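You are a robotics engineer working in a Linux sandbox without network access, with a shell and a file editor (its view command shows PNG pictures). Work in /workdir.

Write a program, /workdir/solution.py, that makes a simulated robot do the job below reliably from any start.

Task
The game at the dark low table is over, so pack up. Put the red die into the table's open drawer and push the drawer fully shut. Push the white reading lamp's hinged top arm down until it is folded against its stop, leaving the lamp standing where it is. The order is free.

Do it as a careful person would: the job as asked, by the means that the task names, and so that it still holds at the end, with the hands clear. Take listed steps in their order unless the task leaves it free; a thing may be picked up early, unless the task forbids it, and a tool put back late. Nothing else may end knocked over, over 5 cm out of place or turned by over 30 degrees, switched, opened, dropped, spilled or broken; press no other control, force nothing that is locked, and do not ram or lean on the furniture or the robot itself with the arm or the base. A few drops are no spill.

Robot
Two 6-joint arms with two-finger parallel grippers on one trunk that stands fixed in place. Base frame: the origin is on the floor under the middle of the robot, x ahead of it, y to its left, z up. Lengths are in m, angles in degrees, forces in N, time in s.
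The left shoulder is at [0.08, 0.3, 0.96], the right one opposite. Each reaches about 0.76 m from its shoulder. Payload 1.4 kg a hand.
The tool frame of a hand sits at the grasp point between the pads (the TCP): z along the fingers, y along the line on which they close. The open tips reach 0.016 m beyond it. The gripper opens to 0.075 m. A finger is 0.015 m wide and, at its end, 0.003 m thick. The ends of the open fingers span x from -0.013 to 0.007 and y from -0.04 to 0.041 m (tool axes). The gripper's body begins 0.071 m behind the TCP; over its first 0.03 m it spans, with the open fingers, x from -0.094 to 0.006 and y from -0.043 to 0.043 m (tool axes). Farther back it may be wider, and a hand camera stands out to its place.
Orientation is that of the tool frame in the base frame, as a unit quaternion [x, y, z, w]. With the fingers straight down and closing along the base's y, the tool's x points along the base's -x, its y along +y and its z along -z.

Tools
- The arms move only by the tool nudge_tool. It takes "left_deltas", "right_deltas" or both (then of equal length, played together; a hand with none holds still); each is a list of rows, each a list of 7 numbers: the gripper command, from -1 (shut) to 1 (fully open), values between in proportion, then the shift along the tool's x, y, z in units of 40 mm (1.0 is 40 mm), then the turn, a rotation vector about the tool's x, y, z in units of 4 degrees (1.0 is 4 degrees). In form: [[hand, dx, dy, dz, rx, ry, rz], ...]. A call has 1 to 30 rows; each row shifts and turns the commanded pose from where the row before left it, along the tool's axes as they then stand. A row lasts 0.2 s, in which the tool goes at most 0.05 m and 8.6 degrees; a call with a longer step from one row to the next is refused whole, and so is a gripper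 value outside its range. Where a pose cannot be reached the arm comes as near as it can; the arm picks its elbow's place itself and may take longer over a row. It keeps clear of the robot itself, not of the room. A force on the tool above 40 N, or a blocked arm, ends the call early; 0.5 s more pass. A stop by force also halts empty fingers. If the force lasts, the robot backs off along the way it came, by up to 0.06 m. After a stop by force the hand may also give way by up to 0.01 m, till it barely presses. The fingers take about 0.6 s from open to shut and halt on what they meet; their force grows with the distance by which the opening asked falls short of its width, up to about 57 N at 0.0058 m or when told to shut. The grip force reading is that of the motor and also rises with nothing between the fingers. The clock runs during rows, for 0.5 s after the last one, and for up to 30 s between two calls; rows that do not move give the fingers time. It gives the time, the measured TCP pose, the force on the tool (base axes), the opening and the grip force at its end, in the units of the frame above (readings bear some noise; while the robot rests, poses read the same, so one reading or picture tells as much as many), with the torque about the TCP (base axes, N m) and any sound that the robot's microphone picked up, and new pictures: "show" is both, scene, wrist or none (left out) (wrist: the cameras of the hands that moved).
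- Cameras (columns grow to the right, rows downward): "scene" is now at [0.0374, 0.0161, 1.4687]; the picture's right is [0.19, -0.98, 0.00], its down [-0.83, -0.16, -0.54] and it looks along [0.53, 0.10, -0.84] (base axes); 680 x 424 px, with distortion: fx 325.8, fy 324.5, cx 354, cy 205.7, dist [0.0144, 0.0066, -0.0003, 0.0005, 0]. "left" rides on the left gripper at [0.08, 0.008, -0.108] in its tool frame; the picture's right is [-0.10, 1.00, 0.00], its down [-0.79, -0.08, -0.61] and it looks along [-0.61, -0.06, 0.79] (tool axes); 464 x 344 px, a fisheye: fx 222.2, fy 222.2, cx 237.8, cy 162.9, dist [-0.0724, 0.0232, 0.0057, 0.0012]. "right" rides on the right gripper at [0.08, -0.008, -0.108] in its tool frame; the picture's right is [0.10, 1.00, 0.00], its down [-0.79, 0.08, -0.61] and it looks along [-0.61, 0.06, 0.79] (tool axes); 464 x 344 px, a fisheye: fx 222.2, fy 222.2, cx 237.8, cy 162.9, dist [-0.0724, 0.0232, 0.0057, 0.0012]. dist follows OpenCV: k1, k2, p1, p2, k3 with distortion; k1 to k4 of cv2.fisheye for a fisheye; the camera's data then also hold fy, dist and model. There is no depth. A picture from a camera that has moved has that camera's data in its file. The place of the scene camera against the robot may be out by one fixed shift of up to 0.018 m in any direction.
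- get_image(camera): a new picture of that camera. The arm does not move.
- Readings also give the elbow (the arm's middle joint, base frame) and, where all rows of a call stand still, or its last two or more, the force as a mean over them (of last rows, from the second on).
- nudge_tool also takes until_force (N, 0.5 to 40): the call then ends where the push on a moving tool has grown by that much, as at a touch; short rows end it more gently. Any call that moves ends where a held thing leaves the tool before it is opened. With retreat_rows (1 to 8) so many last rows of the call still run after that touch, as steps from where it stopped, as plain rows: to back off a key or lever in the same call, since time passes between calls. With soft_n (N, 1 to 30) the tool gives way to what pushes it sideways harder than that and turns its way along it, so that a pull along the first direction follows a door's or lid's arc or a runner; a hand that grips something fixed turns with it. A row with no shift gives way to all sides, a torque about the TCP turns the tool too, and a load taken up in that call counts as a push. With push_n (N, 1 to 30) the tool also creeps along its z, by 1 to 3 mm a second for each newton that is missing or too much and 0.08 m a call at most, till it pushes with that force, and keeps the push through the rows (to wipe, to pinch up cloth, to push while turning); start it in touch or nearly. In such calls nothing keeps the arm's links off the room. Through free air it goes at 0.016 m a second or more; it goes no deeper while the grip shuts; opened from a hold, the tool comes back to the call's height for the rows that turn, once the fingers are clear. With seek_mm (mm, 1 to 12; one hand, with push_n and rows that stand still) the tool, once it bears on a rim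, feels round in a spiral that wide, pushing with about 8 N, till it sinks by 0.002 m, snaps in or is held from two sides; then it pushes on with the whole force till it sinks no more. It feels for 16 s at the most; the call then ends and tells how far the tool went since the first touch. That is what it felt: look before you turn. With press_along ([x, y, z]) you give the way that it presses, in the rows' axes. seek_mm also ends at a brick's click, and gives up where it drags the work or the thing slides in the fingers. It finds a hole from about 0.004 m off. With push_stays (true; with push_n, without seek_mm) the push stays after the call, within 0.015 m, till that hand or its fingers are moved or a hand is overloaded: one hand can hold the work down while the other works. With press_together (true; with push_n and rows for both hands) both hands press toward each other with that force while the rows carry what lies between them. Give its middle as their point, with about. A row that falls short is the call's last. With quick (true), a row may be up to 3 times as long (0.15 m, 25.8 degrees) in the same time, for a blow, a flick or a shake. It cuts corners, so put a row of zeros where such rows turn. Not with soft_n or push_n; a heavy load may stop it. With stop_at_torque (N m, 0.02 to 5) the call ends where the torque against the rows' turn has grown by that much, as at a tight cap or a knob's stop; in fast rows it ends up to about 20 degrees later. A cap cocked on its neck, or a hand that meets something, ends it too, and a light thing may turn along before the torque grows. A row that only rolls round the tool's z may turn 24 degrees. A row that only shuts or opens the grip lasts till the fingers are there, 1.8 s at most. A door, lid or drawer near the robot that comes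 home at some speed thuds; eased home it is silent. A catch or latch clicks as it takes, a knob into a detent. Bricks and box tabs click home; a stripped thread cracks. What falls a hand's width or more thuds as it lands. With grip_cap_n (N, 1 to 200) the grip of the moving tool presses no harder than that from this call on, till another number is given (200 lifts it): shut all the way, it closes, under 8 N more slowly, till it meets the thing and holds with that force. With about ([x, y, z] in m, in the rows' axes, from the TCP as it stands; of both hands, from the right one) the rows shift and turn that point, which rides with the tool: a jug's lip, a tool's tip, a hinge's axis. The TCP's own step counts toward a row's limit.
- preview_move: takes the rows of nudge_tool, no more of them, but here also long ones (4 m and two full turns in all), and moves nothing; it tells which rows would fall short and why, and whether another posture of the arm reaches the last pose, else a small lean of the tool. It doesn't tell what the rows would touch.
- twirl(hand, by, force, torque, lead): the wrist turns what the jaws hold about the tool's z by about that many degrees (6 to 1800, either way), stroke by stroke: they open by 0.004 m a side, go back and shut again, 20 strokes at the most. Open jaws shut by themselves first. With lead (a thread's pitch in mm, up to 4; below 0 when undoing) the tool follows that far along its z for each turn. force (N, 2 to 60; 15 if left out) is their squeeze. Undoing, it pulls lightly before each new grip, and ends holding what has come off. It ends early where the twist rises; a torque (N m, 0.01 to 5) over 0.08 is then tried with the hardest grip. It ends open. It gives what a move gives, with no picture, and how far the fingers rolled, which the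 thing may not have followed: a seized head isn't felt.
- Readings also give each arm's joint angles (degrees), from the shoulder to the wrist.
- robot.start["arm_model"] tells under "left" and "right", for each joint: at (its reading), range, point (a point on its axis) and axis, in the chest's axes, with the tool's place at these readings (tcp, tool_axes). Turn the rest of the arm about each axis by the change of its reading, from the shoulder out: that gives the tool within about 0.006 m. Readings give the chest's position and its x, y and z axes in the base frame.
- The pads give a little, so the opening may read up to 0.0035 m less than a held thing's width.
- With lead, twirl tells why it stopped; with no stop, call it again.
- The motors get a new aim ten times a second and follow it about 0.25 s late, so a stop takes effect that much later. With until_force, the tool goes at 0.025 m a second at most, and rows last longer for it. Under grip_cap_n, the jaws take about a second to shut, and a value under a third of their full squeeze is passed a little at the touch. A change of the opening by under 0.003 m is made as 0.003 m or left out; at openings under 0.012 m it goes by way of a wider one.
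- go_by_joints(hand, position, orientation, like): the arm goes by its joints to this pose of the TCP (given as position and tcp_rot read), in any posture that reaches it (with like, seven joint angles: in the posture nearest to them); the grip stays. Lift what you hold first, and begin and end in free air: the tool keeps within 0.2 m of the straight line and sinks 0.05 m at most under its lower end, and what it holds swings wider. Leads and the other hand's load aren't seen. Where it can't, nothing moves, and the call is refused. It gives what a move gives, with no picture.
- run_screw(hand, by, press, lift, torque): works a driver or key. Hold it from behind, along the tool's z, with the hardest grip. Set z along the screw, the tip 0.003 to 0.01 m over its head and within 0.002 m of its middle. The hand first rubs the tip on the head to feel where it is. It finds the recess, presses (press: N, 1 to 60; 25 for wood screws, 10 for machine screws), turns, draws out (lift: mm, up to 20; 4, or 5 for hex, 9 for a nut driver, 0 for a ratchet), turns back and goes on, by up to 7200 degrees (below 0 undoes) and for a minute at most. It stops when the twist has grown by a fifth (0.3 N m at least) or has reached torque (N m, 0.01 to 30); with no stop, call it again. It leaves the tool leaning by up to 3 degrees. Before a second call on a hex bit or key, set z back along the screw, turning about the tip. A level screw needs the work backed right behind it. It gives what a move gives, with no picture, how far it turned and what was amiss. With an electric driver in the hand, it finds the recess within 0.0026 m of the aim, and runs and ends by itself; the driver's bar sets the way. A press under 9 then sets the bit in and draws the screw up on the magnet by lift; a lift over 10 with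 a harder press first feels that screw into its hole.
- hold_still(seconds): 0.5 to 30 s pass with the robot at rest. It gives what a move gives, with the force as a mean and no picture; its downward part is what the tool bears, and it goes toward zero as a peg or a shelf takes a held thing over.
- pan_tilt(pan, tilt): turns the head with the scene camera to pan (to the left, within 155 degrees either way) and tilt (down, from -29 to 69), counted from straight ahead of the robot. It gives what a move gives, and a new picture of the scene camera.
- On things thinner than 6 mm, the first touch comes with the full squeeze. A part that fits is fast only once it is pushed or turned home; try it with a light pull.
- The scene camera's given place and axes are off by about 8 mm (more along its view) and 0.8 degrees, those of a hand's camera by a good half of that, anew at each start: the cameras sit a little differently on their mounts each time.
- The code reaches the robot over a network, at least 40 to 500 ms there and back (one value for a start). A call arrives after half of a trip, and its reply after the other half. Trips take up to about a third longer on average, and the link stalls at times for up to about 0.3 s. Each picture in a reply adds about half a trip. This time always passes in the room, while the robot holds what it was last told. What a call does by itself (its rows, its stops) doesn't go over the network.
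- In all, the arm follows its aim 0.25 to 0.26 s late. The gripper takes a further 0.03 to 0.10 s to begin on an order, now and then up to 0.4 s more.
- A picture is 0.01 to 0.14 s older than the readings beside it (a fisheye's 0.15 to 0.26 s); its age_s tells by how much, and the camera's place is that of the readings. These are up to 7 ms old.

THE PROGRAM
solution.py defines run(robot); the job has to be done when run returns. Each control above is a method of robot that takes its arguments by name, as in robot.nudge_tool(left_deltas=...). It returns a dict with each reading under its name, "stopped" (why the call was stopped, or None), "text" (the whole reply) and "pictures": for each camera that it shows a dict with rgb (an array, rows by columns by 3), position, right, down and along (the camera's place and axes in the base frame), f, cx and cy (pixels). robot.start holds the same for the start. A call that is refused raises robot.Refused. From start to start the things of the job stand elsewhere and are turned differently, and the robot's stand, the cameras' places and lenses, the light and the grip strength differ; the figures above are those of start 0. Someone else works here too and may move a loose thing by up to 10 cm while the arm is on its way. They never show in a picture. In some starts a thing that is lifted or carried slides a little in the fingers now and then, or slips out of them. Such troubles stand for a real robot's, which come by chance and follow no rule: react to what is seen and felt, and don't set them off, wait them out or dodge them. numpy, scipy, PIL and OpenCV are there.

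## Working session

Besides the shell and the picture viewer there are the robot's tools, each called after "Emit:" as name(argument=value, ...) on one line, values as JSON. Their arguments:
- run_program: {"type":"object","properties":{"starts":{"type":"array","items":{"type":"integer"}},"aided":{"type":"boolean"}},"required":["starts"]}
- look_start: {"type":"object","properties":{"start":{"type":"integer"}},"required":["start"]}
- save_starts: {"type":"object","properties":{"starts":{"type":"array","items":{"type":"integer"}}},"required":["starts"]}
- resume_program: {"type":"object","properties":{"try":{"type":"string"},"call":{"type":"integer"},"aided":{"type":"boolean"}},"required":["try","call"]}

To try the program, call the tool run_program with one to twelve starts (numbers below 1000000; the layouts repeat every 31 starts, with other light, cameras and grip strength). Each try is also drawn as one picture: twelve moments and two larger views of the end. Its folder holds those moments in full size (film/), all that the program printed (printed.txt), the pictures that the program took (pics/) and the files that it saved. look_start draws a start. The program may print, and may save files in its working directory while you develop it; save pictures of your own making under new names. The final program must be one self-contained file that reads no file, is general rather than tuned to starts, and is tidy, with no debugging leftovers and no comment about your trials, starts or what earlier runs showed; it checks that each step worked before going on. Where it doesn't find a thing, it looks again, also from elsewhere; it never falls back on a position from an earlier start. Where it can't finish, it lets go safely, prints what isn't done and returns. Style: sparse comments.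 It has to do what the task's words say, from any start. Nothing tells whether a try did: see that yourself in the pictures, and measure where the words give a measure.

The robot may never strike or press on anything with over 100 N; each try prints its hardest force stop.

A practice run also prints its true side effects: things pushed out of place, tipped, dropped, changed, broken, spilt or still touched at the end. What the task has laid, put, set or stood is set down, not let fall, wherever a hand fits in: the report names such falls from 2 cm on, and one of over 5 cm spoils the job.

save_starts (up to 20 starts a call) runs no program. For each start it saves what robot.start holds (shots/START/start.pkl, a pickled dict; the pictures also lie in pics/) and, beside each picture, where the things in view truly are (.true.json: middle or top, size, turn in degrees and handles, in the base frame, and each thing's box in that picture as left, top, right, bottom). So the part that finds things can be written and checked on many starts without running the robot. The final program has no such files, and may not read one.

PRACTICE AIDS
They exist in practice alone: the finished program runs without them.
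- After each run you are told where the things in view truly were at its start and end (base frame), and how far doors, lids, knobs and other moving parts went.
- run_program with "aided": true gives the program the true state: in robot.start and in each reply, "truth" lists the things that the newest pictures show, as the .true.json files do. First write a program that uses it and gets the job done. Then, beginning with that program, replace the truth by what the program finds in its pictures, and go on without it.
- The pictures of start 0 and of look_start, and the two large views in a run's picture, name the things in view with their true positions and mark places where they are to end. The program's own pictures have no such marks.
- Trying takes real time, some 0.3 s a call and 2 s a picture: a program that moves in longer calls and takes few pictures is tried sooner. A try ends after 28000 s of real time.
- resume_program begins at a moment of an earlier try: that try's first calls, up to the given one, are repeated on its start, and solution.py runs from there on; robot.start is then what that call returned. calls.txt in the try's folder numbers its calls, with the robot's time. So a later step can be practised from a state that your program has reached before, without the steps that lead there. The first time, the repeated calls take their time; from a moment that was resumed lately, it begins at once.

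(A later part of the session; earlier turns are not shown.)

```bash
cd /workdir/dev; cat p4*
```

```text
# ---- The job

class Job(Eyes):
    def __init__(self, robot):
        super().__init__(robot)
        self.arms = [Arm(robot, name) for name in SIDE]
        self.busy = self.sighted = None
        self.hinge, self.pushed_from = 0.5, -np.inf
        self.over_drawer = self.home = False

    def prepare(self):
        for arm in self.arms:
            arm.stow()
            self.see_mount(arm)
        self.survey()

    def room(self):
        return self.table.boxes() + self.table.drawer_boxes() + self.lamp.boxes()

    def go(self, arm, goal, gap):
        if self.busy is not arm:
            self.withdraw()
        self.busy, arm.gap = arm, gap
        arm.travel(goal, self.room())

    def look(self, arms, points, slant=0.0):
        points = self.table.world(np.array(points))
        arm, posture = cheapest(plan_view(a, self.table.yaw, *points, self.room(), slant) for a in arms)
        self.go(arm, posture, OPENING)
        return self.sight_table(arm)

    def withdraw(self):
        for _ in range(3):
            with suppress(Trouble):
                if self.busy:
                    self.back_off(self.busy)
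        if self.busy:
            raise Trouble("the arm does not get clear")

    def back_off(self, arm):
        """Let go, draw the fingers back and put the arm to rest."""
        if arm.gap == 0 and arm.width > 0.008:
            arm.move(arm.tcp, arm.axes, 0.01)
            arm.grip(min(arm.width + 0.025, OPENING))
        ways = [arm.tcp + 0.05 * d / np.linalg.norm(d) for d in (-arm.axes[:, 2], UP - arm.axes[:, 2], UP)]
        q = inverse(arm.name, np.array(ways), arm.axes)
        room = np.minimum(clearance(arm.name, q, arm.gap, self.room()), 0.04) - [0, 0.005, 0.01]
        room[~workable(arm.name, q, arm.gap, 0.02)] = -1
        if room.max() > 0:
            arm.move(arm.aim[0] + ways[room.argmax()] - arm.tcp)
        arm.travel(arm.rest_posture(), self.room())
        self.busy = None
        arm.restate()

    def lamp_folded(self):
        """The head is seen on its stop, or close to it after a firm push that brought it no farther."""
        folded = self.see_lamp() > FOLDED - radians(1.5)
        folded |= FOLDED - radians(3) < self.lamp.angle < self.pushed_from + radians(1.2)
        if folded:
            self.pushed_from = np.inf
        return folded

    def fold_lamp(self):
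        """Hold the head by its sides and push it down: halfway, or from there on to its stop."""
        lamp, start = self.lamp, self.lamp.angle
        end = HALFWAY if start < HALFWAY - radians(15) else FOLDED
        lamp.angle = min(lamp.angle, end - radians(1))
        arm = plan_fold(self.arms, lamp, end)[0]
        if self.sighted is not arm:
            self.go(*cheapest([plan_lamp_view(arm, lamp, self.room())]), OPENING)
            self.sight_lamp(arm, 0.06)
            lamp.angle = min(lamp.angle, end - radians(1))
        _, heading, hold, angles, tilts = plan_fold([arm], lamp, end)

        def pose(angle):
            axes = tool_axes(heading, np.interp(angle, angles, tilts))
            return lamp.on_head(HOLD_AT, angle) - axes @ hold, axes

        self.sighted = None
        tcp, axes = pose(lamp.angle)
        self.go(arm, inverse(arm.name, tcp - 0.05 * axes[:, 2], axes)[0], OPENING)
        arm.settle(tcp - 0.05 * axes[:, 2], axes, 0.005)
        if start < HALFWAY + radians(12):  # A steeper head shows poorly from here.
            self.sight_lamp(arm, 0.025)
        arm.settle(*pose(lamp.angle))
        arm.grip(0, 18 if end < FOLDED else 30)
        if not 0.028 < arm.width < 0.044:
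            raise Trouble("the fingers missed the lamp's head")
        self.sighted, self.pushed_from = arm, start
        self.turn_head(arm, pose, hold, end + BEYOND * (end == FOLDED))
        arm.move(arm.tcp, arm.axes, 0.012)
        arm.grip(OPENING)

    def turn_head(self, arm, pose, hold, end):
        """Lead the head along its arc. The force aims at the base, so that the lamp stays standing."""
        lamp = self.lamp
        lead = lamp.angle_of(arm.tcp + arm.axes @ hold) - lamp.angle
        first = goal = lamp.angle
        torque = sliding = 0.7 * self.hinge
        most_lag, bearing = MOST_LAG, False
        for _ in range(60):
            now = lamp.angle_of(arm.tcp + arm.axes @ hold) - lead
            lamp.angle = min(now, FOLDED)
            torque = np.clip(torque + 3 * (goal - now), 0.2, 3.0)
            if now > goal - radians(1) > first:
                sliding = self.hinge = torque
            if now > end or torque >= 3.0 or (now > FOLDED - radians(5) and torque > sliding + 0.9):
                break
            goal = now + bearing * np.clip(end + radians(1) - now, radians(2), radians(4))
            loads = fold_loads(lamp, min(goal + lead, FOLDED), torque)
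            aims = [loaded(arm.name, *pose(goal + lead), load) for load in loads]
            lags = np.array([np.linalg.norm(aim[0] - arm.tcp) for aim in aims])
            if not aims or lags.min() > most_lag + 0.006:
                break
            try:
                arm.move(*aims[np.maximum(lags, most_lag).argmin()], 0.01)
                bearing = True
            except Blocked:
                most_lag, bearing = most_lag - 0.007, False

    def die_inside(self):
        self.see_die()
        for points, slant in [INTO_DRAWER, ON_DRAWER] + [(points, 0.0) for points in OVER_TOP]:
            if self.die is None:
                with suppress(Trouble):
                    view, scene = self.look(self.arms, points, slant)
                    self.die = find_die(view, FAR_RED, scene, die_spots(self.table.out))
        self.withdraw()
        if self.die is not None:
            return self.die[2] < TOP
        if not self.over_drawer:
            raise Trouble("the die is not to be seen")
        print("The die left the fingers in the drawer, but it is out of sight there.")
        return True

    def put_die(self):
        """Take the die to the drawer, or to where the other hand can take it on."""
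        table, lamp, self.sighted = self.table, self.lamp.boxes(), None
        side = self.free_side()
        picks = {arm: plan_pick(arm, table.world(self.die), lamp)[0] for arm in self.arms}
        costs = {arm: picks[arm] + plan_place(arm, table, side, self.room())[0] for arm in self.arms}
        direct = np.isfinite(min(costs.values()))
        arm = cheapest((costs[a] if direct else picks[a], a) for a in self.arms)[0]
        if direct:
            self.look([arm], *ON_DRAWER)
            spot, axes = cheapest([plan_place(arm, table, side, self.room())])
        else:
            spot, axes = plan_relay(arm, self.arms, table, lamp)
        self.pick(arm)
        taken = arm.tcp + arm.axes @ ON_DIE, arm.axes
        arm.high = taken[0][2] - TOP - DIE / 2
        try:
            self.carry(arm, spot + arm.high * UP, axes)
        except Trouble:
            if self.holds(arm):
                self.carry(arm, *taken)
            raise

    def pick(self, arm):
        self.over_drawer = False
        die, turn = self.table.world(self.die), None
        for _ in range(2):
            axes = plan_pick(arm, die, self.lamp.boxes(), turn)[1]
            above = die + 0.07 * UP - axes @ ON_DIE
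            self.go(arm, inverse(arm.name, above, axes)[0], 0.05)
            arm.settle(above, axes, 0.004)
            die, turn = self.sight_die(arm, 0.036)
        arm.settle(die + 0.03 * UP - axes @ ON_DIE, axes, 0.004)
        spot = self.sight_die(arm, 0.009)[0] - axes @ ON_DIE
        for rise in (0.02, 0.014, 0.014):
            arm.settle(spot + rise * UP, axes)
            arm.sink(spot, axes)
            miss = (self.sight_die(arm, 0.009)[0] - arm.tcp - arm.axes @ ON_DIE) * [1, 1, 0]
            if np.linalg.norm(miss) < 0.005:
                break
            spot = spot + miss
        arm.grip(0)

    def holds(self, arm):
        return arm.gap == 0 and 0.011 < arm.width < 0.025

    def carry(self, arm, spot, axes):
        """Take the die low over the top to spot and set it down there."""
        def check():
            if not self.holds(arm):
                raise Trouble("the die is not in the fingers")

        check()
        level = TOP + DIE / 2 + arm.high + CARRY
        arm.settle(np.r_[arm.tcp[:2], level - (arm.axes @ ON_DIE)[2]], arm.axes, 0.004)
        x, y, _ = self.table.local(spot)
        edge = self.table.world(np.array([max(x, BRINK), y, level])) - axes @ ON_DIE
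        for tcp, frame in zip(*plan_carry(arm, self.table, edge, axes, self.lamp.boxes())):
            check()
            arm.correct(tcp, frame, 0.015)
        check()
        self.over_drawer = x < 0
        arm.settle(np.r_[(spot - axes @ ON_DIE)[:2], edge[2]], axes, 0.004)
        check()
        arm.sink(spot - axes @ ON_DIE, axes)
        arm.grip(0.035)
        arm.correct(arm.tcp + 0.04 * UP, axes)

    def drawer_shut(self):
        self.see_drawer()
        return self.home and self.table.out < 0.04

    def shut_drawer(self):
        """Push on the drawer's front with the shut fingers until more force takes it no farther."""
        table, self.home = self.table, False
        arm, way = plan_push(self.arms, table, table.boxes() + self.lamp.boxes())
        ahead = table.axes[:, 0]

        def pose(x):
            tcp, axes = push_pose(table, x, *way)
            return tcp + np.clip(arm.high, 0, 0.015) * UP, axes

        goal = DRAWER_FACE - table.out - 0.035
        tcp, axes = pose(goal)
        self.go(arm, inverse(arm.name, tcp, axes)[0], 0)
        arm.settle(tcp, axes, 0.003)
        bias, force, sliding, still = arm.aim[0] - tcp, 0.0, 0.0, 0
        bias -= ahead * (bias @ ahead)
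        for _ in range(60):
            now = table.local(arm.tcp + arm.axes @ TIP)[0]
            table.out = np.clip(DRAWER_FACE - now, 0, table.out)
            bias = np.clip(bias + 0.5 * (pose(now)[0] - arm.tcp), -0.025, 0.025)
            force = np.clip(force + 180 * (goal - now), 0, 45)
            still = still + 1 if goal - now > 0.007 else 0
            sliding = sliding if still else force
            self.home = now > DRAWER_FACE - 0.04 and still > 1
            firm = force > sliding + 9 or force > sliding + 4 and np.linalg.norm(arm.force) > 24
            if self.home and firm or now > DRAWER_FACE + 0.035 or arm.force @ ahead < -30:
                break
            goal = now + 0.01
            aim = loaded(arm.name, *pose(goal), force * ahead)
            if np.linalg.norm(aim[0] + bias - arm.tcp) > MOST_LAG:
                break
            arm.move(aim[0] + bias, aim[1], 0.008)
        arm.move(*pose(now - 0.03), 0.012)

    def keep_at(self, step, done, attempts):
        """Repeat a step until, with the arms out of the way, its work is seen to be done."""
        for left in range(attempts, -1, -1):
            try:
                self.withdraw()
                if done():
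                    return True
                if left:
                    step()
            except (Trouble, self.robot.Refused) as trouble:
                print("Interrupted:", trouble)
        return False


def run(robot):
    job = Job(robot)
    try:
        job.prepare()
    except (Trouble, robot.Refused) as trouble:
        print("Nothing is done:", trouble)
        return
    job.keep_at(job.fold_lamp, job.lamp_folded, 6)
    inside = job.keep_at(job.put_die, job.die_inside, 7)
    shut = inside and job.keep_at(job.shut_drawer, job.drawer_shut, 3)
    folded = job.keep_at(job.fold_lamp, job.lamp_folded, 1)
    undone = [task for task, done in (("fold the lamp", folded), ("put the die into the drawer", inside),
                                      ("shut the drawer", shut)) if not done]
    print("Not done: " + "; ".join(undone) if undone else "Done.")


# ---- The job

class Job(Eyes):
    def __init__(self, robot):
        super().__init__(robot)
        self.arms = [Arm(robot, name) for name in SIDE]
        self.busy = None
        self.hinge = 0.5

    def room(self):
        return self.table.boxes() + self.table.drawer_boxes() + self.lamp.boxes()

    def go(self, arm, goal):
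        self.busy = arm
        arm.travel(goal, self.room())

    def withdraw(self):
        """Let go, draw the fingers back and put the arm to rest."""
        arm, self.busy = self.busy, None
        if arm is None:
            return
        if arm.gap == 0 and arm.width > 0.008:
            arm.move(arm.tcp, arm.axes, 0.01)
            arm.grip(min(arm.width + 0.025, OPENING))
        ways = [arm.tcp + 0.05 * d / np.linalg.norm(d) for d in (-arm.axes[:, 2], UP - arm.axes[:, 2], UP)]
        q = inverse(arm.name, np.array(ways), arm.axes)
        room = np.minimum(clearance(arm.name, q, arm.gap, self.room()), 0.04) - [0, 0.005, 0.01]
        room[~workable(arm.name, q, arm.gap, 0.02)] = -1
        if room.max() > 0:
            arm.move(arm.aim[0] + ways[room.argmax()] - arm.tcp)
        arm.travel(arm.rest_posture(), self.room())
        arm.restate()

    def fold_stroke(self, beyond):
        """Hold the head by its sides and push it down, aiming the force at the base so that the lamp stands."""
        lamp = self.lamp
        end = HALFWAY if lamp.angle < HALFWAY - radians(15) else FOLDED
        arm = plan_fold(self.arms, lamp, end)[0]
        arm.gap = OPENING
        if not self.sighted:
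            self.go(arm, plan_lamp_view(arm, lamp, self.room()))
            self.sight_lamp(arm)
        _, heading, hold, angles, tilts = plan_fold([arm], lamp, end)

        def pose(angle):
            axes = tool_axes(heading, np.interp(angle, angles, tilts))
            return lamp.on_head(HOLD_AT, angle) - axes @ hold, axes

        def held():
            return lamp.angle_of(arm.tcp + arm.axes @ hold)

        tcp, axes = pose(lamp.angle)
        self.go(arm, inverse(arm.name, tcp - 0.05 * axes[:, 2], axes)[0])
        arm.settle(tcp - 0.05 * axes[:, 2], axes, 0.005)
        arm.settle(tcp, axes)
        arm.grip(0, 18 if end < FOLDED else 30)
        self.log_stage('gripped', arm)
        if not 0.028 < arm.width < 0.044:
            self.sighted = False
            raise Trouble("the fingers missed the lamp's head")
        first = before = goal = held()
        last = first - lamp.angle + end + beyond * (end == FOLDED)
        torque = sliding = 0.7 * self.hinge
        for _ in range(60):
            now = held()
            lamp.angle += now - before
            before = now
            torque = np.clip(torque + 3 * (goal - now), 0.2, 3.0)
            if now > goal - radians(1) > first:
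                sliding = self.hinge = torque
            self.log_fold(arm, lamp.angle, torque, sliding)
            if now > last or torque >= 3.0 or (last - now < beyond + radians(5) and torque > sliding + 0.9):
                break
            goal = now + np.clip(last + radians(1) - now, radians(2), radians(4))
            loads = fold_loads(lamp, min(goal, FOLDED), torque)
            aims = [loaded(arm.name, *pose(goal), load) for load in loads]
            lags = np.array([np.linalg.norm(aim[0] - arm.tcp) for aim in aims])
            if lags.min() > MOST_LAG + 0.006:
                break
            arm.move(*aims[np.maximum(lags, MOST_LAG).argmin()], 0.01)
        self.log_stage('pushed', arm)
        arm.move(arm.tcp, arm.axes, 0.012)
        self.log_stage('unloaded', arm)
        arm.grip(OPENING)
        self.log_stage('opened', arm)

    def fold_lamp(self, attempt):
        self.see_lamp()
        if self.lamp.angle > FOLDED - radians(1.5) and attempt > 0:
            return True
        self.fold_stroke(radians(1 + attempt))

    def pick(self, arm, axes):
        arm.gap = 0.05
        die = self.table.world(self.die)
        self.go(arm, inverse(arm.name, die + 0.07 * UP - axes @ ON_DIE, axes)[0])
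        for rise in (0.07, 0.025):
            arm.settle(die + rise * UP - axes @ ON_DIE, axes, 0.004)
            die, expected = self.sight_die(arm, die), die
            if np.linalg.norm(die - expected) > 0.04:
                raise Trouble("the die has been moved")
        spot = die - axes @ ON_DIE
        for rise in (0.02, 0.014, 0.014):
            arm.settle(spot + rise * UP, axes)
            arm.sink(spot, axes)
            miss = (self.sight_die(arm, die, resting=True) - arm.tcp - arm.axes @ ON_DIE) * [1, 1, 0]
            if np.linalg.norm(miss) < 0.005:
                break
            spot = spot + miss
        arm.grip(0)
        arm.settle(np.r_[arm.tcp[:2], arm.tcp[2] + CARRY], axes, 0.004)

    def check_hold(self, arm):
        if not 0.011 < arm.width < 0.025:
            raise Trouble("the die is not in the fingers")

    def carry(self, arm, spot, axes):
        """Take the die low over the top to spot and set it down there."""
        self.check_hold(arm)
        x, y, _ = self.table.local(spot)
        edge = self.table.world(np.array([max(x, 0.025), y, TOP + DIE / 2 + CARRY])) - axes @ ON_DIE
        tcps, frames = plan_carry(arm, self.table, edge, axes, self.lamp.boxes())
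        for tcp, frame in zip(tcps, frames):
            arm.correct(tcp, frame, 0.015)
            self.check_hold(arm)
        arm.settle(np.r_[(spot - axes @ ON_DIE)[:2], edge[2]], axes, 0.004)
        self.check_hold(arm)
        arm.sink(spot - axes @ ON_DIE, axes)
        arm.grip(0.035)
        arm.correct(arm.tcp + 0.04 * UP, axes)

    def put_die(self, attempt):
        self.see_die()
        if self.die[2] < TOP:
            return True
        die, lamp = self.table.world(self.die), self.lamp.boxes()
        side = self.free_side()
        picks = {arm: plan_pick(arm, die, lamp) for arm in self.arms}
        places = {arm: plan_place(arm, self.table, side, self.room()) for arm in self.arms}
        arm = min(self.arms, key=lambda a: picks[a][0] + places[a][0])
        if np.isfinite(picks[arm][0] + places[arm][0]):
            _, spot, axes = places[arm]
            arm.gap = OPENING
            self.go(arm, inverse(arm.name, spot + 0.14 * UP - axes @ ON_DIE, axes)[0])
            spot = self.table.local(spot)
            self.sight_drawer(arm)
            spot = self.table.world(spot)
        else:
            arm = cheapest([(picks[a][0], a) for a in self.arms])[0]
            spot, axes = plan_relay(arm, self.arms, self.table, lamp)
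        self.pick(arm, picks[arm][1])
        self.carry(arm, spot, axes)

    def shut_drawer(self, attempt):
        table = self.table
        if attempt:
            self.see_drawer()
            if self.home and table.out < 0.01:
                return True
        self.home = False
        arm, way = plan_push(self.arms, table, table.boxes() + self.lamp.boxes())
        arm.gap = 0
        ahead = table.axes[:, 0]
        goal = DRAWER_FACE - table.out - 0.03
        tcp, axes = push_pose(table, goal, *way)
        self.go(arm, inverse(arm.name, tcp, axes)[0])
        arm.settle(tcp, axes, 0.003)
        bias, force, sliding, still = arm.aim[0] - tcp, 0.0, 0.0, 0
        bias -= ahead * (bias @ ahead)
        for _ in range(60):
            now = table.local(arm.tcp + arm.axes @ TIP)[0]
            table.out = np.clip(DRAWER_FACE - now, 0, table.out)
            astray = push_pose(table, now, *way)[0] - arm.tcp
            bias = np.clip(bias + 0.5 * astray, -0.025, 0.025)
            force = np.clip(force + 180 * (goal - now), 0, 45)
            still = still + 1 if goal - now > 0.007 else 0
            sliding = sliding if still else force
            self.log_push(arm, now, force, astray)
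            self.home = now > DRAWER_FACE - 0.015 and still > 1
            if self.home and force > sliding + 10 or now > DRAWER_FACE + 0.025 or arm.force @ ahead < -30:
                break
            goal = now + 0.01
            aim = loaded(arm.name, *push_pose(table, goal, *way), force * ahead)
            if np.linalg.norm(aim[0] + bias - arm.tcp) > MOST_LAG:
                break
            arm.move(aim[0] + bias, aim[1], 0.008)
        arm.move(*push_pose(table, now - 0.03, *way), 0.012)

    def keep_at(self, step, attempts):
        """Repeat a step, which looks first and tells when it finds its work done."""
        for attempt in range(attempts):
            try:
                if step(attempt):
                    return True
            except (Trouble, self.robot.Refused) as trouble:
                print("Trying again:", trouble, self.where())
            self.withdraw()
        return False


def run(robot):
    job = Job(robot)
    for arm in job.arms:
        arm.stow()
    job.survey()
    print(job.keep_at(job.fold_lamp, 6), job.keep_at(job.put_die, 6), job.keep_at(job.shut_drawer, 4))
```

```bash
cd /workdir/dev; cat p1*; cat p3*
```

```text
"""Pack up the low table: fold the lamp, put the die into the drawer, shut the drawer."""
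from collections import defaultdict
from contextlib import suppress

import cv2
import numpy as np
from numpy import radians
from scipy.sparse.csgraph import dijkstra
from scipy.spatial import ConvexHull
from scipy.spatial.transform import Rotation

UP = np.array([0.0, 0.0, 1.0])


class Trouble(Exception):
    pass


class Blocked(Trouble):
    pass


def turn_z(angle):
    return Rotation.from_euler("z", angle).as_matrix()


def grid(*ranges):
    return np.stack(np.meshgrid(*ranges, indexing="ij"), -1).reshape(-1, len(ranges))


def cheapest(options):
    options = [option for option in options if np.isfinite(option[0])]
    if not options:
        raise Trouble("no arm reaches it")
    return min(options, key=lambda option: option[0])[1:]


class Box:
    def __init__(self, low, high, origin=np.zeros(3), axes=np.eye(3)):
        self.half = (np.array(high) - low) / 2
        self.centre = origin + axes @ (low + self.half)
        self.axes = axes

    def distance(self, points):
        d = abs((points - self.centre) @ self.axes) - self.half
        return np.linalg.norm(np.maximum(d, 0), axis=-1) + np.minimum(d.max(-1), 0)


# ---- The robot. A posture is (swing, upper arm's elevation, elbow, wrist pitch, wrist yaw, roll).

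SIDE = {"left": 1, "right": -1}
UPPER, FORE, WRIST = 0.264, 0.2523, 0.0738
WRIST_TO_TCP = np.array([0.0433, 0.0, 0.1667])
LOWEST = radians([-140, -22, 6, -69, -80, -112])
HIGHEST = radians([140, 170, 155, 96, 80, 112])
STIFFNESS = np.array([80.0, 80.0, 80.0, 10.0, 10.0, 10.0])
MOST_LAG = 0.089
OPENING = 0.075
TIP = np.array([0.0, 0.0, 0.014])
CAMERA = np.array([0.08, 0.0, -0.108])
TRUNK = [Box([-.2, -.41, 0], [.16, .41, .895]), Box([-.2, -.12, 0], [.1, .12, 1.55])]


def tool_axes(heading, tilt, roll=0.0):
    """Fingers leaning by tilt from straight down toward heading."""
    angles = np.stack(np.broadcast_arrays(heading, np.pi - tilt, roll), -1)
    return Rotation.from_euler("ZYZ", angles).as_matrix()


def forward(hand, q):
    """TCP, tool axes and the points (shoulder, elbow, wrist, hand's root) of postures q."""
    swing, up, bend, pitch, yaw, roll = np.atleast_2d(q).T[..., None]
    out = np.hstack([np.cos(swing), np.sin(swing), 0 * swing])
    left = np.cross(UP, out)

    def ray(angle):
        return out * np.cos(angle) + UP * np.sin(angle)

    shoulder = [0.06, 0.3 * SIDE[hand], 0.96] + 0.02 * out
    elbow = shoulder + UPPER * ray(up)
    wrist = elbow + FORE * ray(up - bend)
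    ahead = ray(up - bend - pitch)
    root = wrist + WRIST * ahead
    z = ahead * np.cos(yaw) + left * np.sin(yaw)
    under = np.cross(left, ahead)
    x = under * np.cos(roll) + np.cross(z, under) * np.sin(roll)
    axes = np.stack([x, np.cross(z, x), z], -1)
    return root + axes @ WRIST_TO_TCP, axes, (shoulder, elbow, wrist, root)


def inverse(hand, tcp, axes):
    """Postures for tool poses; the elbow is at its limit where they are out of reach."""
    root = np.atleast_2d(tcp - axes @ WRIST_TO_TCP - [0.06, 0.3 * SIDE[hand], 0.96])
    axes = np.broadcast_to(axes, (len(root), 3, 3))
    swing = np.arctan2(root[:, 1], root[:, 0])
    out = np.c_[np.cos(swing), np.sin(swing), 0 * swing]
    left = np.cross(UP, out)
    z = axes[:, :, 2]
    slope = np.arctan2((z * out).sum(1), -z[:, 2]) - np.pi / 2
    a = np.hypot(root[:, 0], root[:, 1]) - 0.02 - WRIST * np.cos(slope)
    b = root[:, 2] - WRIST * np.sin(slope)
    cosine = (a * a + b * b - UPPER ** 2 - FORE ** 2) / (2 * UPPER * FORE)
    bend = np.arccos(np.clip(cosine, -1, np.cos(LOWEST[2])))
    up = np.arctan2(b, a) + np.arctan2(FORE * np.sin(bend), UPPER + FORE * np.cos(bend))
    under = out * np.sin(slope)[:, None] - UP * np.cos(slope)[:, None]
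    roll = np.arctan2(-(axes[:, :, 1] * under).sum(1), (axes[:, :, 0] * under).sum(1))
    return np.c_[swing, up, bend, up - bend - slope, np.arcsin(np.clip((z * left).sum(1), -1, 1)), roll]


def joint_room(q):
    return np.minimum(q - LOWEST, HIGHEST - q).min(-1)


def give(hand, q, force):
    """How far the soft joints yield in postures q when the fingers push with force."""
    q = np.atleast_2d(q)
    moved = forward(hand, (q[:, None] + 1e-5 * np.eye(6)).reshape(-1, 6))[0].reshape(-1, 6, 3)
    return (moved - forward(hand, q)[0][:, None]) / 1e-5 @ force / STIFFNESS


def loaded(hand, tcp, axes, force):
    """The pose to command so that the soft arm rests at this pose while its fingers push with force."""
    q = inverse(hand, tcp, axes)
    tcps, axes, _ = forward(hand, np.clip(q + give(hand, q, force), LOWEST, HIGHEST))
    return tcps[0], axes[0]


def hand_balls(gap):
    """Balls (x, y, z, radius in the tool frame) that fill the hand, the fingers' ends first."""
    finger = [(0, .002, .012, .004), (-.004, .003, -.002, .008), (-.003, .007, -.02, .01), (-.018, .004, -.022, .01),
              (-.006, .016, -.04, .012), (-.032, .012, -.042, .014), (-.006, .027, -.058, .013),
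              (-.045, .025, -.058, .016), (-.08, .028, -.066, .013)]
    balls = [(x, s * (y + gap / 2), z, r) for x, y, z, r in finger for s in (1, -1)]
    balls += [(x, y, -.086, .018) for x in (-.008, -.044, -.08) for y in (-.03, 0, .03)]
    balls += [(-.043, 0, -.12, .032), (-.082, 0, -.118, .02), (.087, 0, -.119, .022), (.05, 0, -.125, .01),
              (.015, 0, -.13, .012)]
    return np.array(balls)


def clearance(hand, q, gap, boxes, first=0):
    """Least distance of each posture from the boxes, leaving out the balls before first."""
    tcp, axes, (shoulder, elbow, wrist, root) = forward(hand, q)
    balls = hand_balls(gap)[first:]
    links = [root, wrist] + [wrist + s * (elbow - wrist) for s in (.2, .4, .6, .8, 1)] + [(elbow + shoulder) / 2]
    centres = np.concatenate([tcp[:, None] + balls[:, :3] @ axes.transpose(0, 2, 1), np.stack(links, 1)], 1)
    radii = np.r_[balls[:, 3], .05, .05, .04, .04, .04, .045, .055, .04]
    return np.min([(b.distance(centres) - radii).min(1) for b in boxes], 0)


def workable(hand, q, gap, room=0.12):
    return (joint_room(q) > room) & (clearance(hand, q, gap, TRUNK) > 0.008)


def between(a, b, step):
    return np.linspace(a, b, int(abs(b - a).max() / step) + 2)


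def route(hand, start, goal, gap, boxes, margin):
    """Postures from start to goal that keep margin from the boxes (less near the ends if these are closer)."""
    ends = np.minimum(clearance(hand, [start, goal], gap, boxes) - 0.003, margin)
    trunk = min(clearance(hand, [start, goal], gap, TRUNK).min() - 0.003, 0.01)
    tips = forward(hand, [start, goal])[0]

    def free(q):
        near = np.linalg.norm(forward(hand, q)[0][:, None] - tips, axis=-1)
        need = np.minimum((ends + 0.15 * near).min(1), margin)
        return (clearance(hand, q, gap, boxes) > need) & (clearance(hand, q, gap, TRUNK) > trunk)

    rng = np.random.default_rng(0)
    for count in (0, 150, 500):
        nodes = start + rng.uniform(-.1, 1.1, (count, 1)) * (goal - start)
        nodes = nodes + rng.normal([0, .25, 0, 0, 0, 0], [.3, .35, .35, .35, .2, .15], (count, 6))
        nodes = np.clip(nodes, LOWEST + .1, HIGHEST - .1)
        nodes = np.vstack([start, goal, nodes[free(nodes)] if count else nodes])
        cost = np.linalg.norm((nodes[:, None] - nodes) * [1, 1, .7, .5, .4, .3], axis=-1) + 0.1
        passed = set()
        for _ in range(600):
            total, before = dijkstra(cost, indices=0, return_predecessors=True)
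            if np.isinf(total[1]):
                break
            way = [1]
            while way[0] != 0:
                way.insert(0, before[way[0]])
            for a, b in zip(way, way[1:]):
                if (a, b) not in passed and not free(between(nodes[a], nodes[b], .03)).all():
                    cost[a, b] = cost[b, a] = 0
                    break
                passed.add((a, b))
            else:
                return np.vstack([between(nodes[a], nodes[b], .08)[1:] for a, b in zip(way, way[1:])])
    raise Trouble("no free way for the arm")


class Arm:
    def __init__(self, robot, name):
        self.robot, self.name, self.gap = robot, name, OPENING
        self.high = 0.006  # By how much the fingers' height reads too high.
        self.read(robot.start)
        self.aim = self.tcp, self.axes

    def read(self, reply):
        self.tcp = np.array(reply[self.name + "_position"])
        self.axes = Rotation.from_quat(reply[self.name + "_tcp_rot"]).as_matrix()
        self.width = reply[self.name + "_finger_gap"]
        self.force = np.array(reply[self.name + "_force"])
        self.joints = list(reply[self.name + "_joint angles"])

    def posture(self):
        return inverse(self.name, *self.aim)[0]

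    def follow(self, tcps, axes, step=0.035, **options):
        rows, (place, frame) = [], self.aim
        for tcp, next_frame in zip(tcps, axes):
            turn = Rotation.from_matrix(frame.T @ next_frame).as_rotvec()
            n = int(max(np.linalg.norm(tcp - place) / step, np.linalg.norm(turn) / min(4 * step, 0.14))) + 1
            for _ in range(n):
                shift = frame.T @ (tcp - place) / n
                rows.append(np.r_[2 * self.gap / OPENING - 1, shift / 0.04, np.degrees(turn / n) / 4].tolist())
                frame = frame @ Rotation.from_rotvec(turn / n).as_matrix()
            place = tcp
        for i in range(0, len(rows), 30):
            reply = self.robot.nudge_tool(**{self.name + "_deltas": rows[i:i + 30]}, **options)
            self.read(reply)
            if reply["stopped"] or "out of reach" in reply["text"]:
                self.aim = self.tcp, self.axes
                why = reply["stopped"] or "out of the arm's reach"
                raise Blocked(why) if "blocked" in why else Trouble(why)
        self.aim = place, Rotation.from_matrix(frame).as_matrix()

    def reach(self, q, step):
        self.follow(*forward(self.name, np.clip(q, LOWEST, HIGHEST))[:2], step)

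    def move(self, tcp, axes=None, step=0.02):
        self.reach(inverse(self.name, tcp, self.aim[1] if axes is None else axes), step)

    def correct(self, tcp, axes, step=0.01):
        """Turn each joint's command on by what the joint lacks of this place and of half the turn."""
        turn = Rotation.from_matrix(axes @ self.axes.T).as_rotvec()
        wanted = inverse(self.name, tcp, Rotation.from_rotvec(0.5 * turn).as_matrix() @ self.axes)
        self.reach(self.posture() + wanted - inverse(self.name, self.tcp, self.axes), step)

    def settle(self, tcp, axes, within=0.002):
        miss = np.zeros(3)
        for _ in range(5):
            miss, last = tcp - self.tcp, miss
            if np.linalg.norm(miss) < within:
                break
            self.correct(self.tcp + miss * (0.6 if miss @ last < 0 else 1), axes)

    def sink(self, tcp, axes, spare=0.02):
        """Lower the tool until it rests on something within spare of tcp, then ease the push."""
        short, slack = 0.0, 0.035
        while short < slack and not (short and self.force[2] > 22):
            before = self.tcp[2]
            if before < tcp[2] - spare:
                raise Trouble("nothing to rest on")
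            step = np.clip(before - tcp[2] - 0.012 - 2 * short, 0.006, 0.02)
            self.correct(np.r_[(self.tcp if short else tcp)[:2], before - step], axes)
            short += step - (before - self.tcp[2])
            if before - self.tcp[2] > 0.5 * step:
                short, slack = 0.0, np.clip(1.6 * (self.tcp[2] - tcp[2]), 0.01, 0.035)
        self.move(self.aim[0] + (short - 0.002) * UP)
        if self.tcp[2] > tcp[2] + spare:
            raise Trouble("something is in the way")

    def grip(self, gap, force=200):
        self.gap = gap
        for _ in range(2):
            self.follow([self.aim[0]], [self.aim[1]], grip_cap_n=force)

    def travel(self, goal, boxes, margin=0.045):
        goal = np.clip(goal, LOWEST, HIGHEST)
        self.reach(route(self.name, self.posture(), goal, self.gap, boxes, margin), 0.035)

    def rest_posture(self):
        swing = radians(55) * SIDE[self.name]
        place = np.array([.06, .3 * SIDE[self.name], .98]) + turn_z(swing)[:, 0] * .24
        return inverse(self.name, place, tool_axes(swing, 0))[0]

    def stow(self):
        """Draw the hand in toward the shoulder, then swing it out of the view."""
        swing = self.posture()[0]
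        self.move(np.array([.06, .3 * SIDE[self.name], .93]) + turn_z(swing)[:, 0] * .2, tool_axes(swing, 0), .03)
        self.reach(between(self.posture(), self.rest_posture(), .12)[1:], 0.035)
        self.restate()

    def restate(self):
        """Give the commanded pose outright, so that the rows that follow start from a known one."""
        tcp, axes = self.aim
        self.read(self.robot.go_by_joints(hand=self.name, position=tcp.tolist(), like=self.joints,
                                          orientation=Rotation.from_matrix(axes).as_quat().tolist()))

    def picture(self):
        self.read(self.robot.hold_still(seconds=0.5))
        return self.robot.get_image(camera=self.name)["pictures"][self.name]


# ---- The things. The table's frame has its origin under the middle of the top's front edge and x into the table.

TOP, DRAWER_FLOOR, DRAWER_FACE, DIE = 0.755, 0.673, 0.02, 0.016
PIVOT, FOLDED = 1.047, radians(86)


class Table:
    def __init__(self, x, y, yaw, out):
        self.origin, self.yaw, self.out = np.array([x, y, 0.0]), yaw, out

    @property
    def axes(self):
        return turn_z(self.yaw)

    def world(self, points):
        return self.origin + points @ self.axes.T

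    def local(self, points):
        return (points - self.origin) @ self.axes

    def boxes(self):
        """The table, and the bed with its cushions and rails around it."""
        spans = [([-.003, -.235, .73], [.76, .235, TOP]), ([.025, -.22, .5], [.74, .22, .73]),
                 ([-.25, -2, 0], [1, 2, .54]), ([-.2, .25, 0], [1, 2, .67]), ([-.2, -2, 0], [1, -.25, .67]),
                 ([-.22, -2, 0], [1, -.42, .8])]
        return [Box(low, high, self.origin, self.axes) for low, high in spans]

    def drawer_boxes(self):
        spans = [([0, -.185, .66], [.013, .185, .72]), ([0, -.145, .66], [.28, -.13, .715]),
                 ([0, .13, .66], [.28, .145, .715]), ([-.03, .15, .68], [0, .17, .705]),
                 ([-.03, -.17, .68], [0, -.15, .705])]
        face = self.world(np.array([DRAWER_FACE - self.out, 0, 0]))
        return [Box(low, high, face, self.axes) for low, high in spans]


class Lamp:
    """Stands in the table's frame; its own x runs from the level head's end to the hinge."""

    def __init__(self, table, scene, height=PIVOT):
        self.table, self.place = table, np.array([scene["lamp_x"], scene["lamp_y"], height])
        self.turn, self.angle = scene["lamp_turn"], scene["angle"]

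    @property
    def pivot(self):
        return self.table.world(self.place)

    @property
    def yaw(self):
        return self.table.yaw + self.turn

    def on_head(self, radius, angle):
        return self.pivot - radius * turn_z(self.yaw) @ [np.cos(angle), 0, np.sin(angle)]

    def angle_of(self, point):
        x, _, z = (self.pivot - point) @ turn_z(self.yaw)
        return np.arctan2(z, x)

    def boxes(self):
        axes = turn_z(self.yaw)
        head = axes @ Rotation.from_euler("y", -self.angle).as_matrix()
        return [Box([-.2, -.019, -.007], [.01, .019, .007], self.pivot, head),
                Box([.005, -.015, -.29], [.025, .015, .01], self.pivot, axes),
                Box([-.092, -.06, -.292], [.038, .06, -.27], self.pivot, axes)]


# ---- Plans

HOLD_AT, HALFWAY, BEYOND = 0.176, radians(60), radians(4)
CARRY, BRINK = 0.018, 0.025
FEET = np.r_[np.arange(0.04, -0.06, -0.01), np.arange(-0.06, -0.3, -0.02)]
ON_DIE = np.array([-0.002, 0.0, 0.008])
# Views for a hand's camera in the table's frame: near, highest and lowest point, and slant.
ON_DRAWER = [(-.03, 0, .835), (.2, 0, TOP), (-.1, 0, .66)], 0.0
INTO_DRAWER = [(-.1, 0, .78), (.12, 0, .68), (-.08, 0, .7)], radians(68)
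OVER_TOP = [[(.1, y, .9), (.4, y, TOP), (.05, y, TOP)] for y in (0.1, -0.15)]


def plan_fold(arms, lamp, end):
    """The arm, its heading, where the head lies in its fingers, and their tilt at each angle of the head."""
    angles = np.linspace(lamp.angle, end, 12)
    tilts = radians(np.arange(25.0, 93.0))
    angle, tilt = grid(angles, tilts).T
    points = np.array([lamp.on_head(HOLD_AT, a) for a in angles]).repeat(len(tilts), 0)
    options = []
    for arm in arms:
        for aside, shallow in grid(radians([0, -4, 4, -8, 8, -12, 12, -17, 17, -22, 22]), [0, 0.004]):
            axes = tool_axes(lamp.yaw + aside, tilt)
            hold = np.array([0, 0, 0.008 + shallow])
            tcps = points - axes @ hold
            q = inverse(arm.name, tcps, axes)
            lack = np.linalg.norm(forward(arm.name, q)[0] - tcps, axis=1)
            good = (tilt > angle - radians(22)) & (lack < 0.02) & workable(arm.name, q, 0.035, -1e-6)
            good &= joint_room(inverse(arm.name, tcps - 0.05 * axes[:, :, 2], axes)) > 0.03
            cost = tilt + 1.2 * np.maximum(radians(24) - q[:, 2], 0) + 0.5 * abs(q[:, 4]) + 150 * lack
            cost += 5 * np.maximum(0.12 - joint_room(q), 0)
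            cost = np.where(good, cost, np.inf).reshape(len(angles), -1)
            total = 2.5 * abs(aside) + 30 * shallow + cost[-1].min() + 0.4 * cost.min(1).mean()
            options.append((total, arm, lamp.yaw + aside, hold, angles, tilts[cost.argmin(1)]))
    return cheapest(options)


def fold_loads(lamp, angle, torque):
    """Forces at the grip with this torque about the hinge, from those that aim into the base to flatter ones."""
    grip = HOLD_AT * np.array([np.cos(angle), -np.sin(angle)])
    lines = np.c_[FEET, 0 * FEET + TOP - PIVOT] - grip
    ahead, up = lines.T * torque / (grip[1] * lines[:, 0] - grip[0] * lines[:, 1])
    return (np.c_[-ahead, 0 * up, up] @ turn_z(lamp.yaw).T)[(-20 < up) & (up < 0)]


def plan_view(arm, heading, near, highest, lowest, boxes, slant=0.0):
    """A posture close to near whose picture spans from highest to lowest, seen at a slant from straight down."""
    aside, back, high, tilt = grid(radians(np.arange(-45, 46, 15)), np.arange(-.05, .25, .03),
                                   np.arange(0, .2, .025), radians(np.arange(0, 65, 5))).T
    axes = tool_axes(heading + aside, tilt)
    tcp = near - back[:, None] * turn_z(heading + aside)[:, :, 0] + high[:, None] * UP
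    q = inverse(arm.name, tcp, axes)
    good = workable(arm.name, q, OPENING, 0.08) & (clearance(arm.name, q, OPENING, boxes) > 0.045)
    sights = np.array([highest, lowest])[:, None] - tcp - axes @ CAMERA
    upper, lower = np.arctan2((sights * turn_z(heading + aside)[:, :, 0]).sum(-1), -sights[..., 2])
    cost = 0.6 * abs(upper - slant) + 0.5 * abs(aside) + np.linalg.norm(tcp - near, axis=1)
    cost += 3 * np.maximum(tilt - lower, 0) + 3 * np.maximum(upper - tilt - radians(45), 0)
    cost[~good] = np.inf
    return cost.min(), arm, q[cost.argmin()]


def plan_lamp_view(arm, lamp, boxes):
    base = lamp.on_head(0.09, 0) + (TOP - PIVOT) * UP
    return plan_view(arm, lamp.yaw, lamp.on_head(HOLD_AT, lamp.angle), lamp.on_head(0.1, lamp.angle), base, boxes)


def plan_pick(arm, die, boxes, turn=None):
    """How the hand stands over the die: square to its faces if their turn is known and there is room."""
    toward = np.arctan2(die[1] - 0.3 * SIDE[arm.name], die[0] - 0.06)
    aside, tilt = grid(radians(np.arange(-90, 91, 10)), radians(np.arange(0, 50, 4))).T
    axes = tool_axes(toward + aside, tilt)
    cost = abs(tilt - radians(8)) + 0.1 * abs(aside)
    if turn is not None:
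        cost += 0.25 * np.sin(2 * (toward + aside - turn)) ** 2
    for rise in (0.0, 0.03, 0.07):
        q = inverse(arm.name, die + rise * UP - axes @ ON_DIE, axes)
        room = clearance(arm.name, q, 0.05, boxes)
        cost += 15 * np.maximum(0.03 - room, 0)
        cost[~workable(arm.name, q, 0.05, 0.15) | (room < 0.004)] = np.inf
    return cost.min(), axes[cost.argmin()]


def plan_place(arm, table, side, boxes):
    """Where in the drawer the die goes, and how the hand stands for it."""
    x, y, aside, tilt, roll = grid(np.arange(-.06, -.02, .006), side * np.array([.015, .04, .07]),
                                   radians(np.arange(-60, 61, 15)), radians(np.arange(25, 61, 5)),
                                   radians(np.arange(-45, 46, 15))).T
    axes = tool_axes(table.yaw + aside, tilt, roll)
    spots = table.world(np.c_[x, y, 0 * x + DRAWER_FLOOR + DIE / 2])
    cost = 0.1 * abs(aside) + 0.3 * abs(roll) + 3 * abs(abs(y) - 0.055)
    room = np.full(len(x), 0.016)
    brink = table.world(np.c_[0 * x + BRINK, y, 0 * x + TOP + DIE / 2 + CARRY])
    for stage in [spots + rise * UP for rise in (0.0, 0.04, 0.08, 0.11)] + [brink]:
        q = inverse(arm.name, stage - axes @ ON_DIE, axes)
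        good = (joint_room(q) > 0.12) & (room > 0)
        good[good] = workable(arm.name, q[good], 0.03)
        room[good] = np.minimum(room[good], clearance(arm.name, q[good], 0.03, boxes))
        room[~good] = 0
    cost = np.where(room > 0, cost + 60 * (0.016 - room), np.inf)
    return cost.min(), spots[cost.argmin()], axes[cost.argmin()]


def push_pose(table, x, y, aside, roll, first, last):
    """The hand with its fingers' end at x before the drawer; it levels out to get under the table's edge."""
    tilt = first + (last - first) * np.clip((x + 0.09) / (DRAWER_FACE + 0.09), 0, 1)
    axes = tool_axes(table.yaw + aside, tilt, roll)
    return table.world(np.stack(np.broadcast_arrays(x, y, 0.683), -1)) - axes @ TIP, axes


def plan_push(arms, table, boxes):
    """The arm and the way to hold it that is stiffest against the drawer and clear of the table."""
    choices = grid([-.1, -.05, 0, .05, .1], radians(np.arange(-45, 46, 15)), radians([-100, -80, 80, 100]),
                   radians([20, 30, 40, 50, 60, 75]), radians([55, 62, 68, 75, 82]))
    options = []
    for arm in arms:
        ways, room, lag = choices, np.full(len(choices), 0.012), np.zeros(len(choices))
        for x in np.linspace(DRAWER_FACE + 0.004, DRAWER_FACE - table.out - 0.035, 6):
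            tcp, axes = push_pose(table, x, *ways.T)
            q = inverse(arm.name, tcp, axes)
            good = joint_room(q) > 0.15
            good[good] = workable(arm.name, q[good], 0)
            ways, q = ways[good], q[good]
            room = np.minimum(room[good], clearance(arm.name, q, 0, boxes, 6))
            pushed = q + give(arm.name, q, 12 * table.axes[:, 0])
            lag = np.maximum(lag[good], np.linalg.norm(forward(arm.name, pushed)[0] - tcp[good], axis=1))
            lag[~workable(arm.name, pushed, 0, 0)] += 0.05
        y, aside, _, first, last = ways.T
        cost = 0.004 * abs(aside) + 0.003 * abs(last - first) + 0.01 * abs(y) + 0.3 * lag - room
        options += [(c, arm, way) for c, way in zip(np.where(room > 0, cost, np.inf), ways)]
    return cheapest(options)


def plan_relay(arm, arms, table, boxes):
    """A place on the top that both hands reach."""
    spots = table.world(grid([0.04, 0.08], [0.03, 0.08, 0.13], [TOP + DIE / 2]))
    spot = cheapest([(sum(plan_pick(a, s, boxes)[0] for a in arms), s) for s in spots])[0]
    return spot, plan_pick(arm, spot, boxes)[1]


def plan_carry(arm, table, goal, axes, boxes):
    """Level steps to goal, straight or by way of the table's front."""
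    turn = Rotation.from_matrix(axes @ arm.axes.T).as_rotvec()
    _, y, z = table.local(arm.tcp)
    options = []
    for detour, via in enumerate([(arm.tcp + goal) / 2, table.world(np.array([table.local(goal)[0], y, z]))]):
        tcps = np.vstack([between(arm.tcp, via, 0.05)[1:], between(via, goal, 0.05)[1:]])
        for hurry in (1, 0.5, 2):
            share = np.linspace(0, 1, len(tcps) + 1)[1:, None] ** hurry
            frames = Rotation.from_rotvec(share * turn).as_matrix() @ arm.axes
            q = inverse(arm.name, tcps, frames)
            room = min(clearance(arm.name, q, DIE, boxes).min(), 0.03)
            if workable(arm.name, q, DIE, 0.03).all() and room > 0:
                options.append((0.003 * detour + 0.001 * (hurry != 1) - room, tcps, frames))
    return cheapest(options)
```

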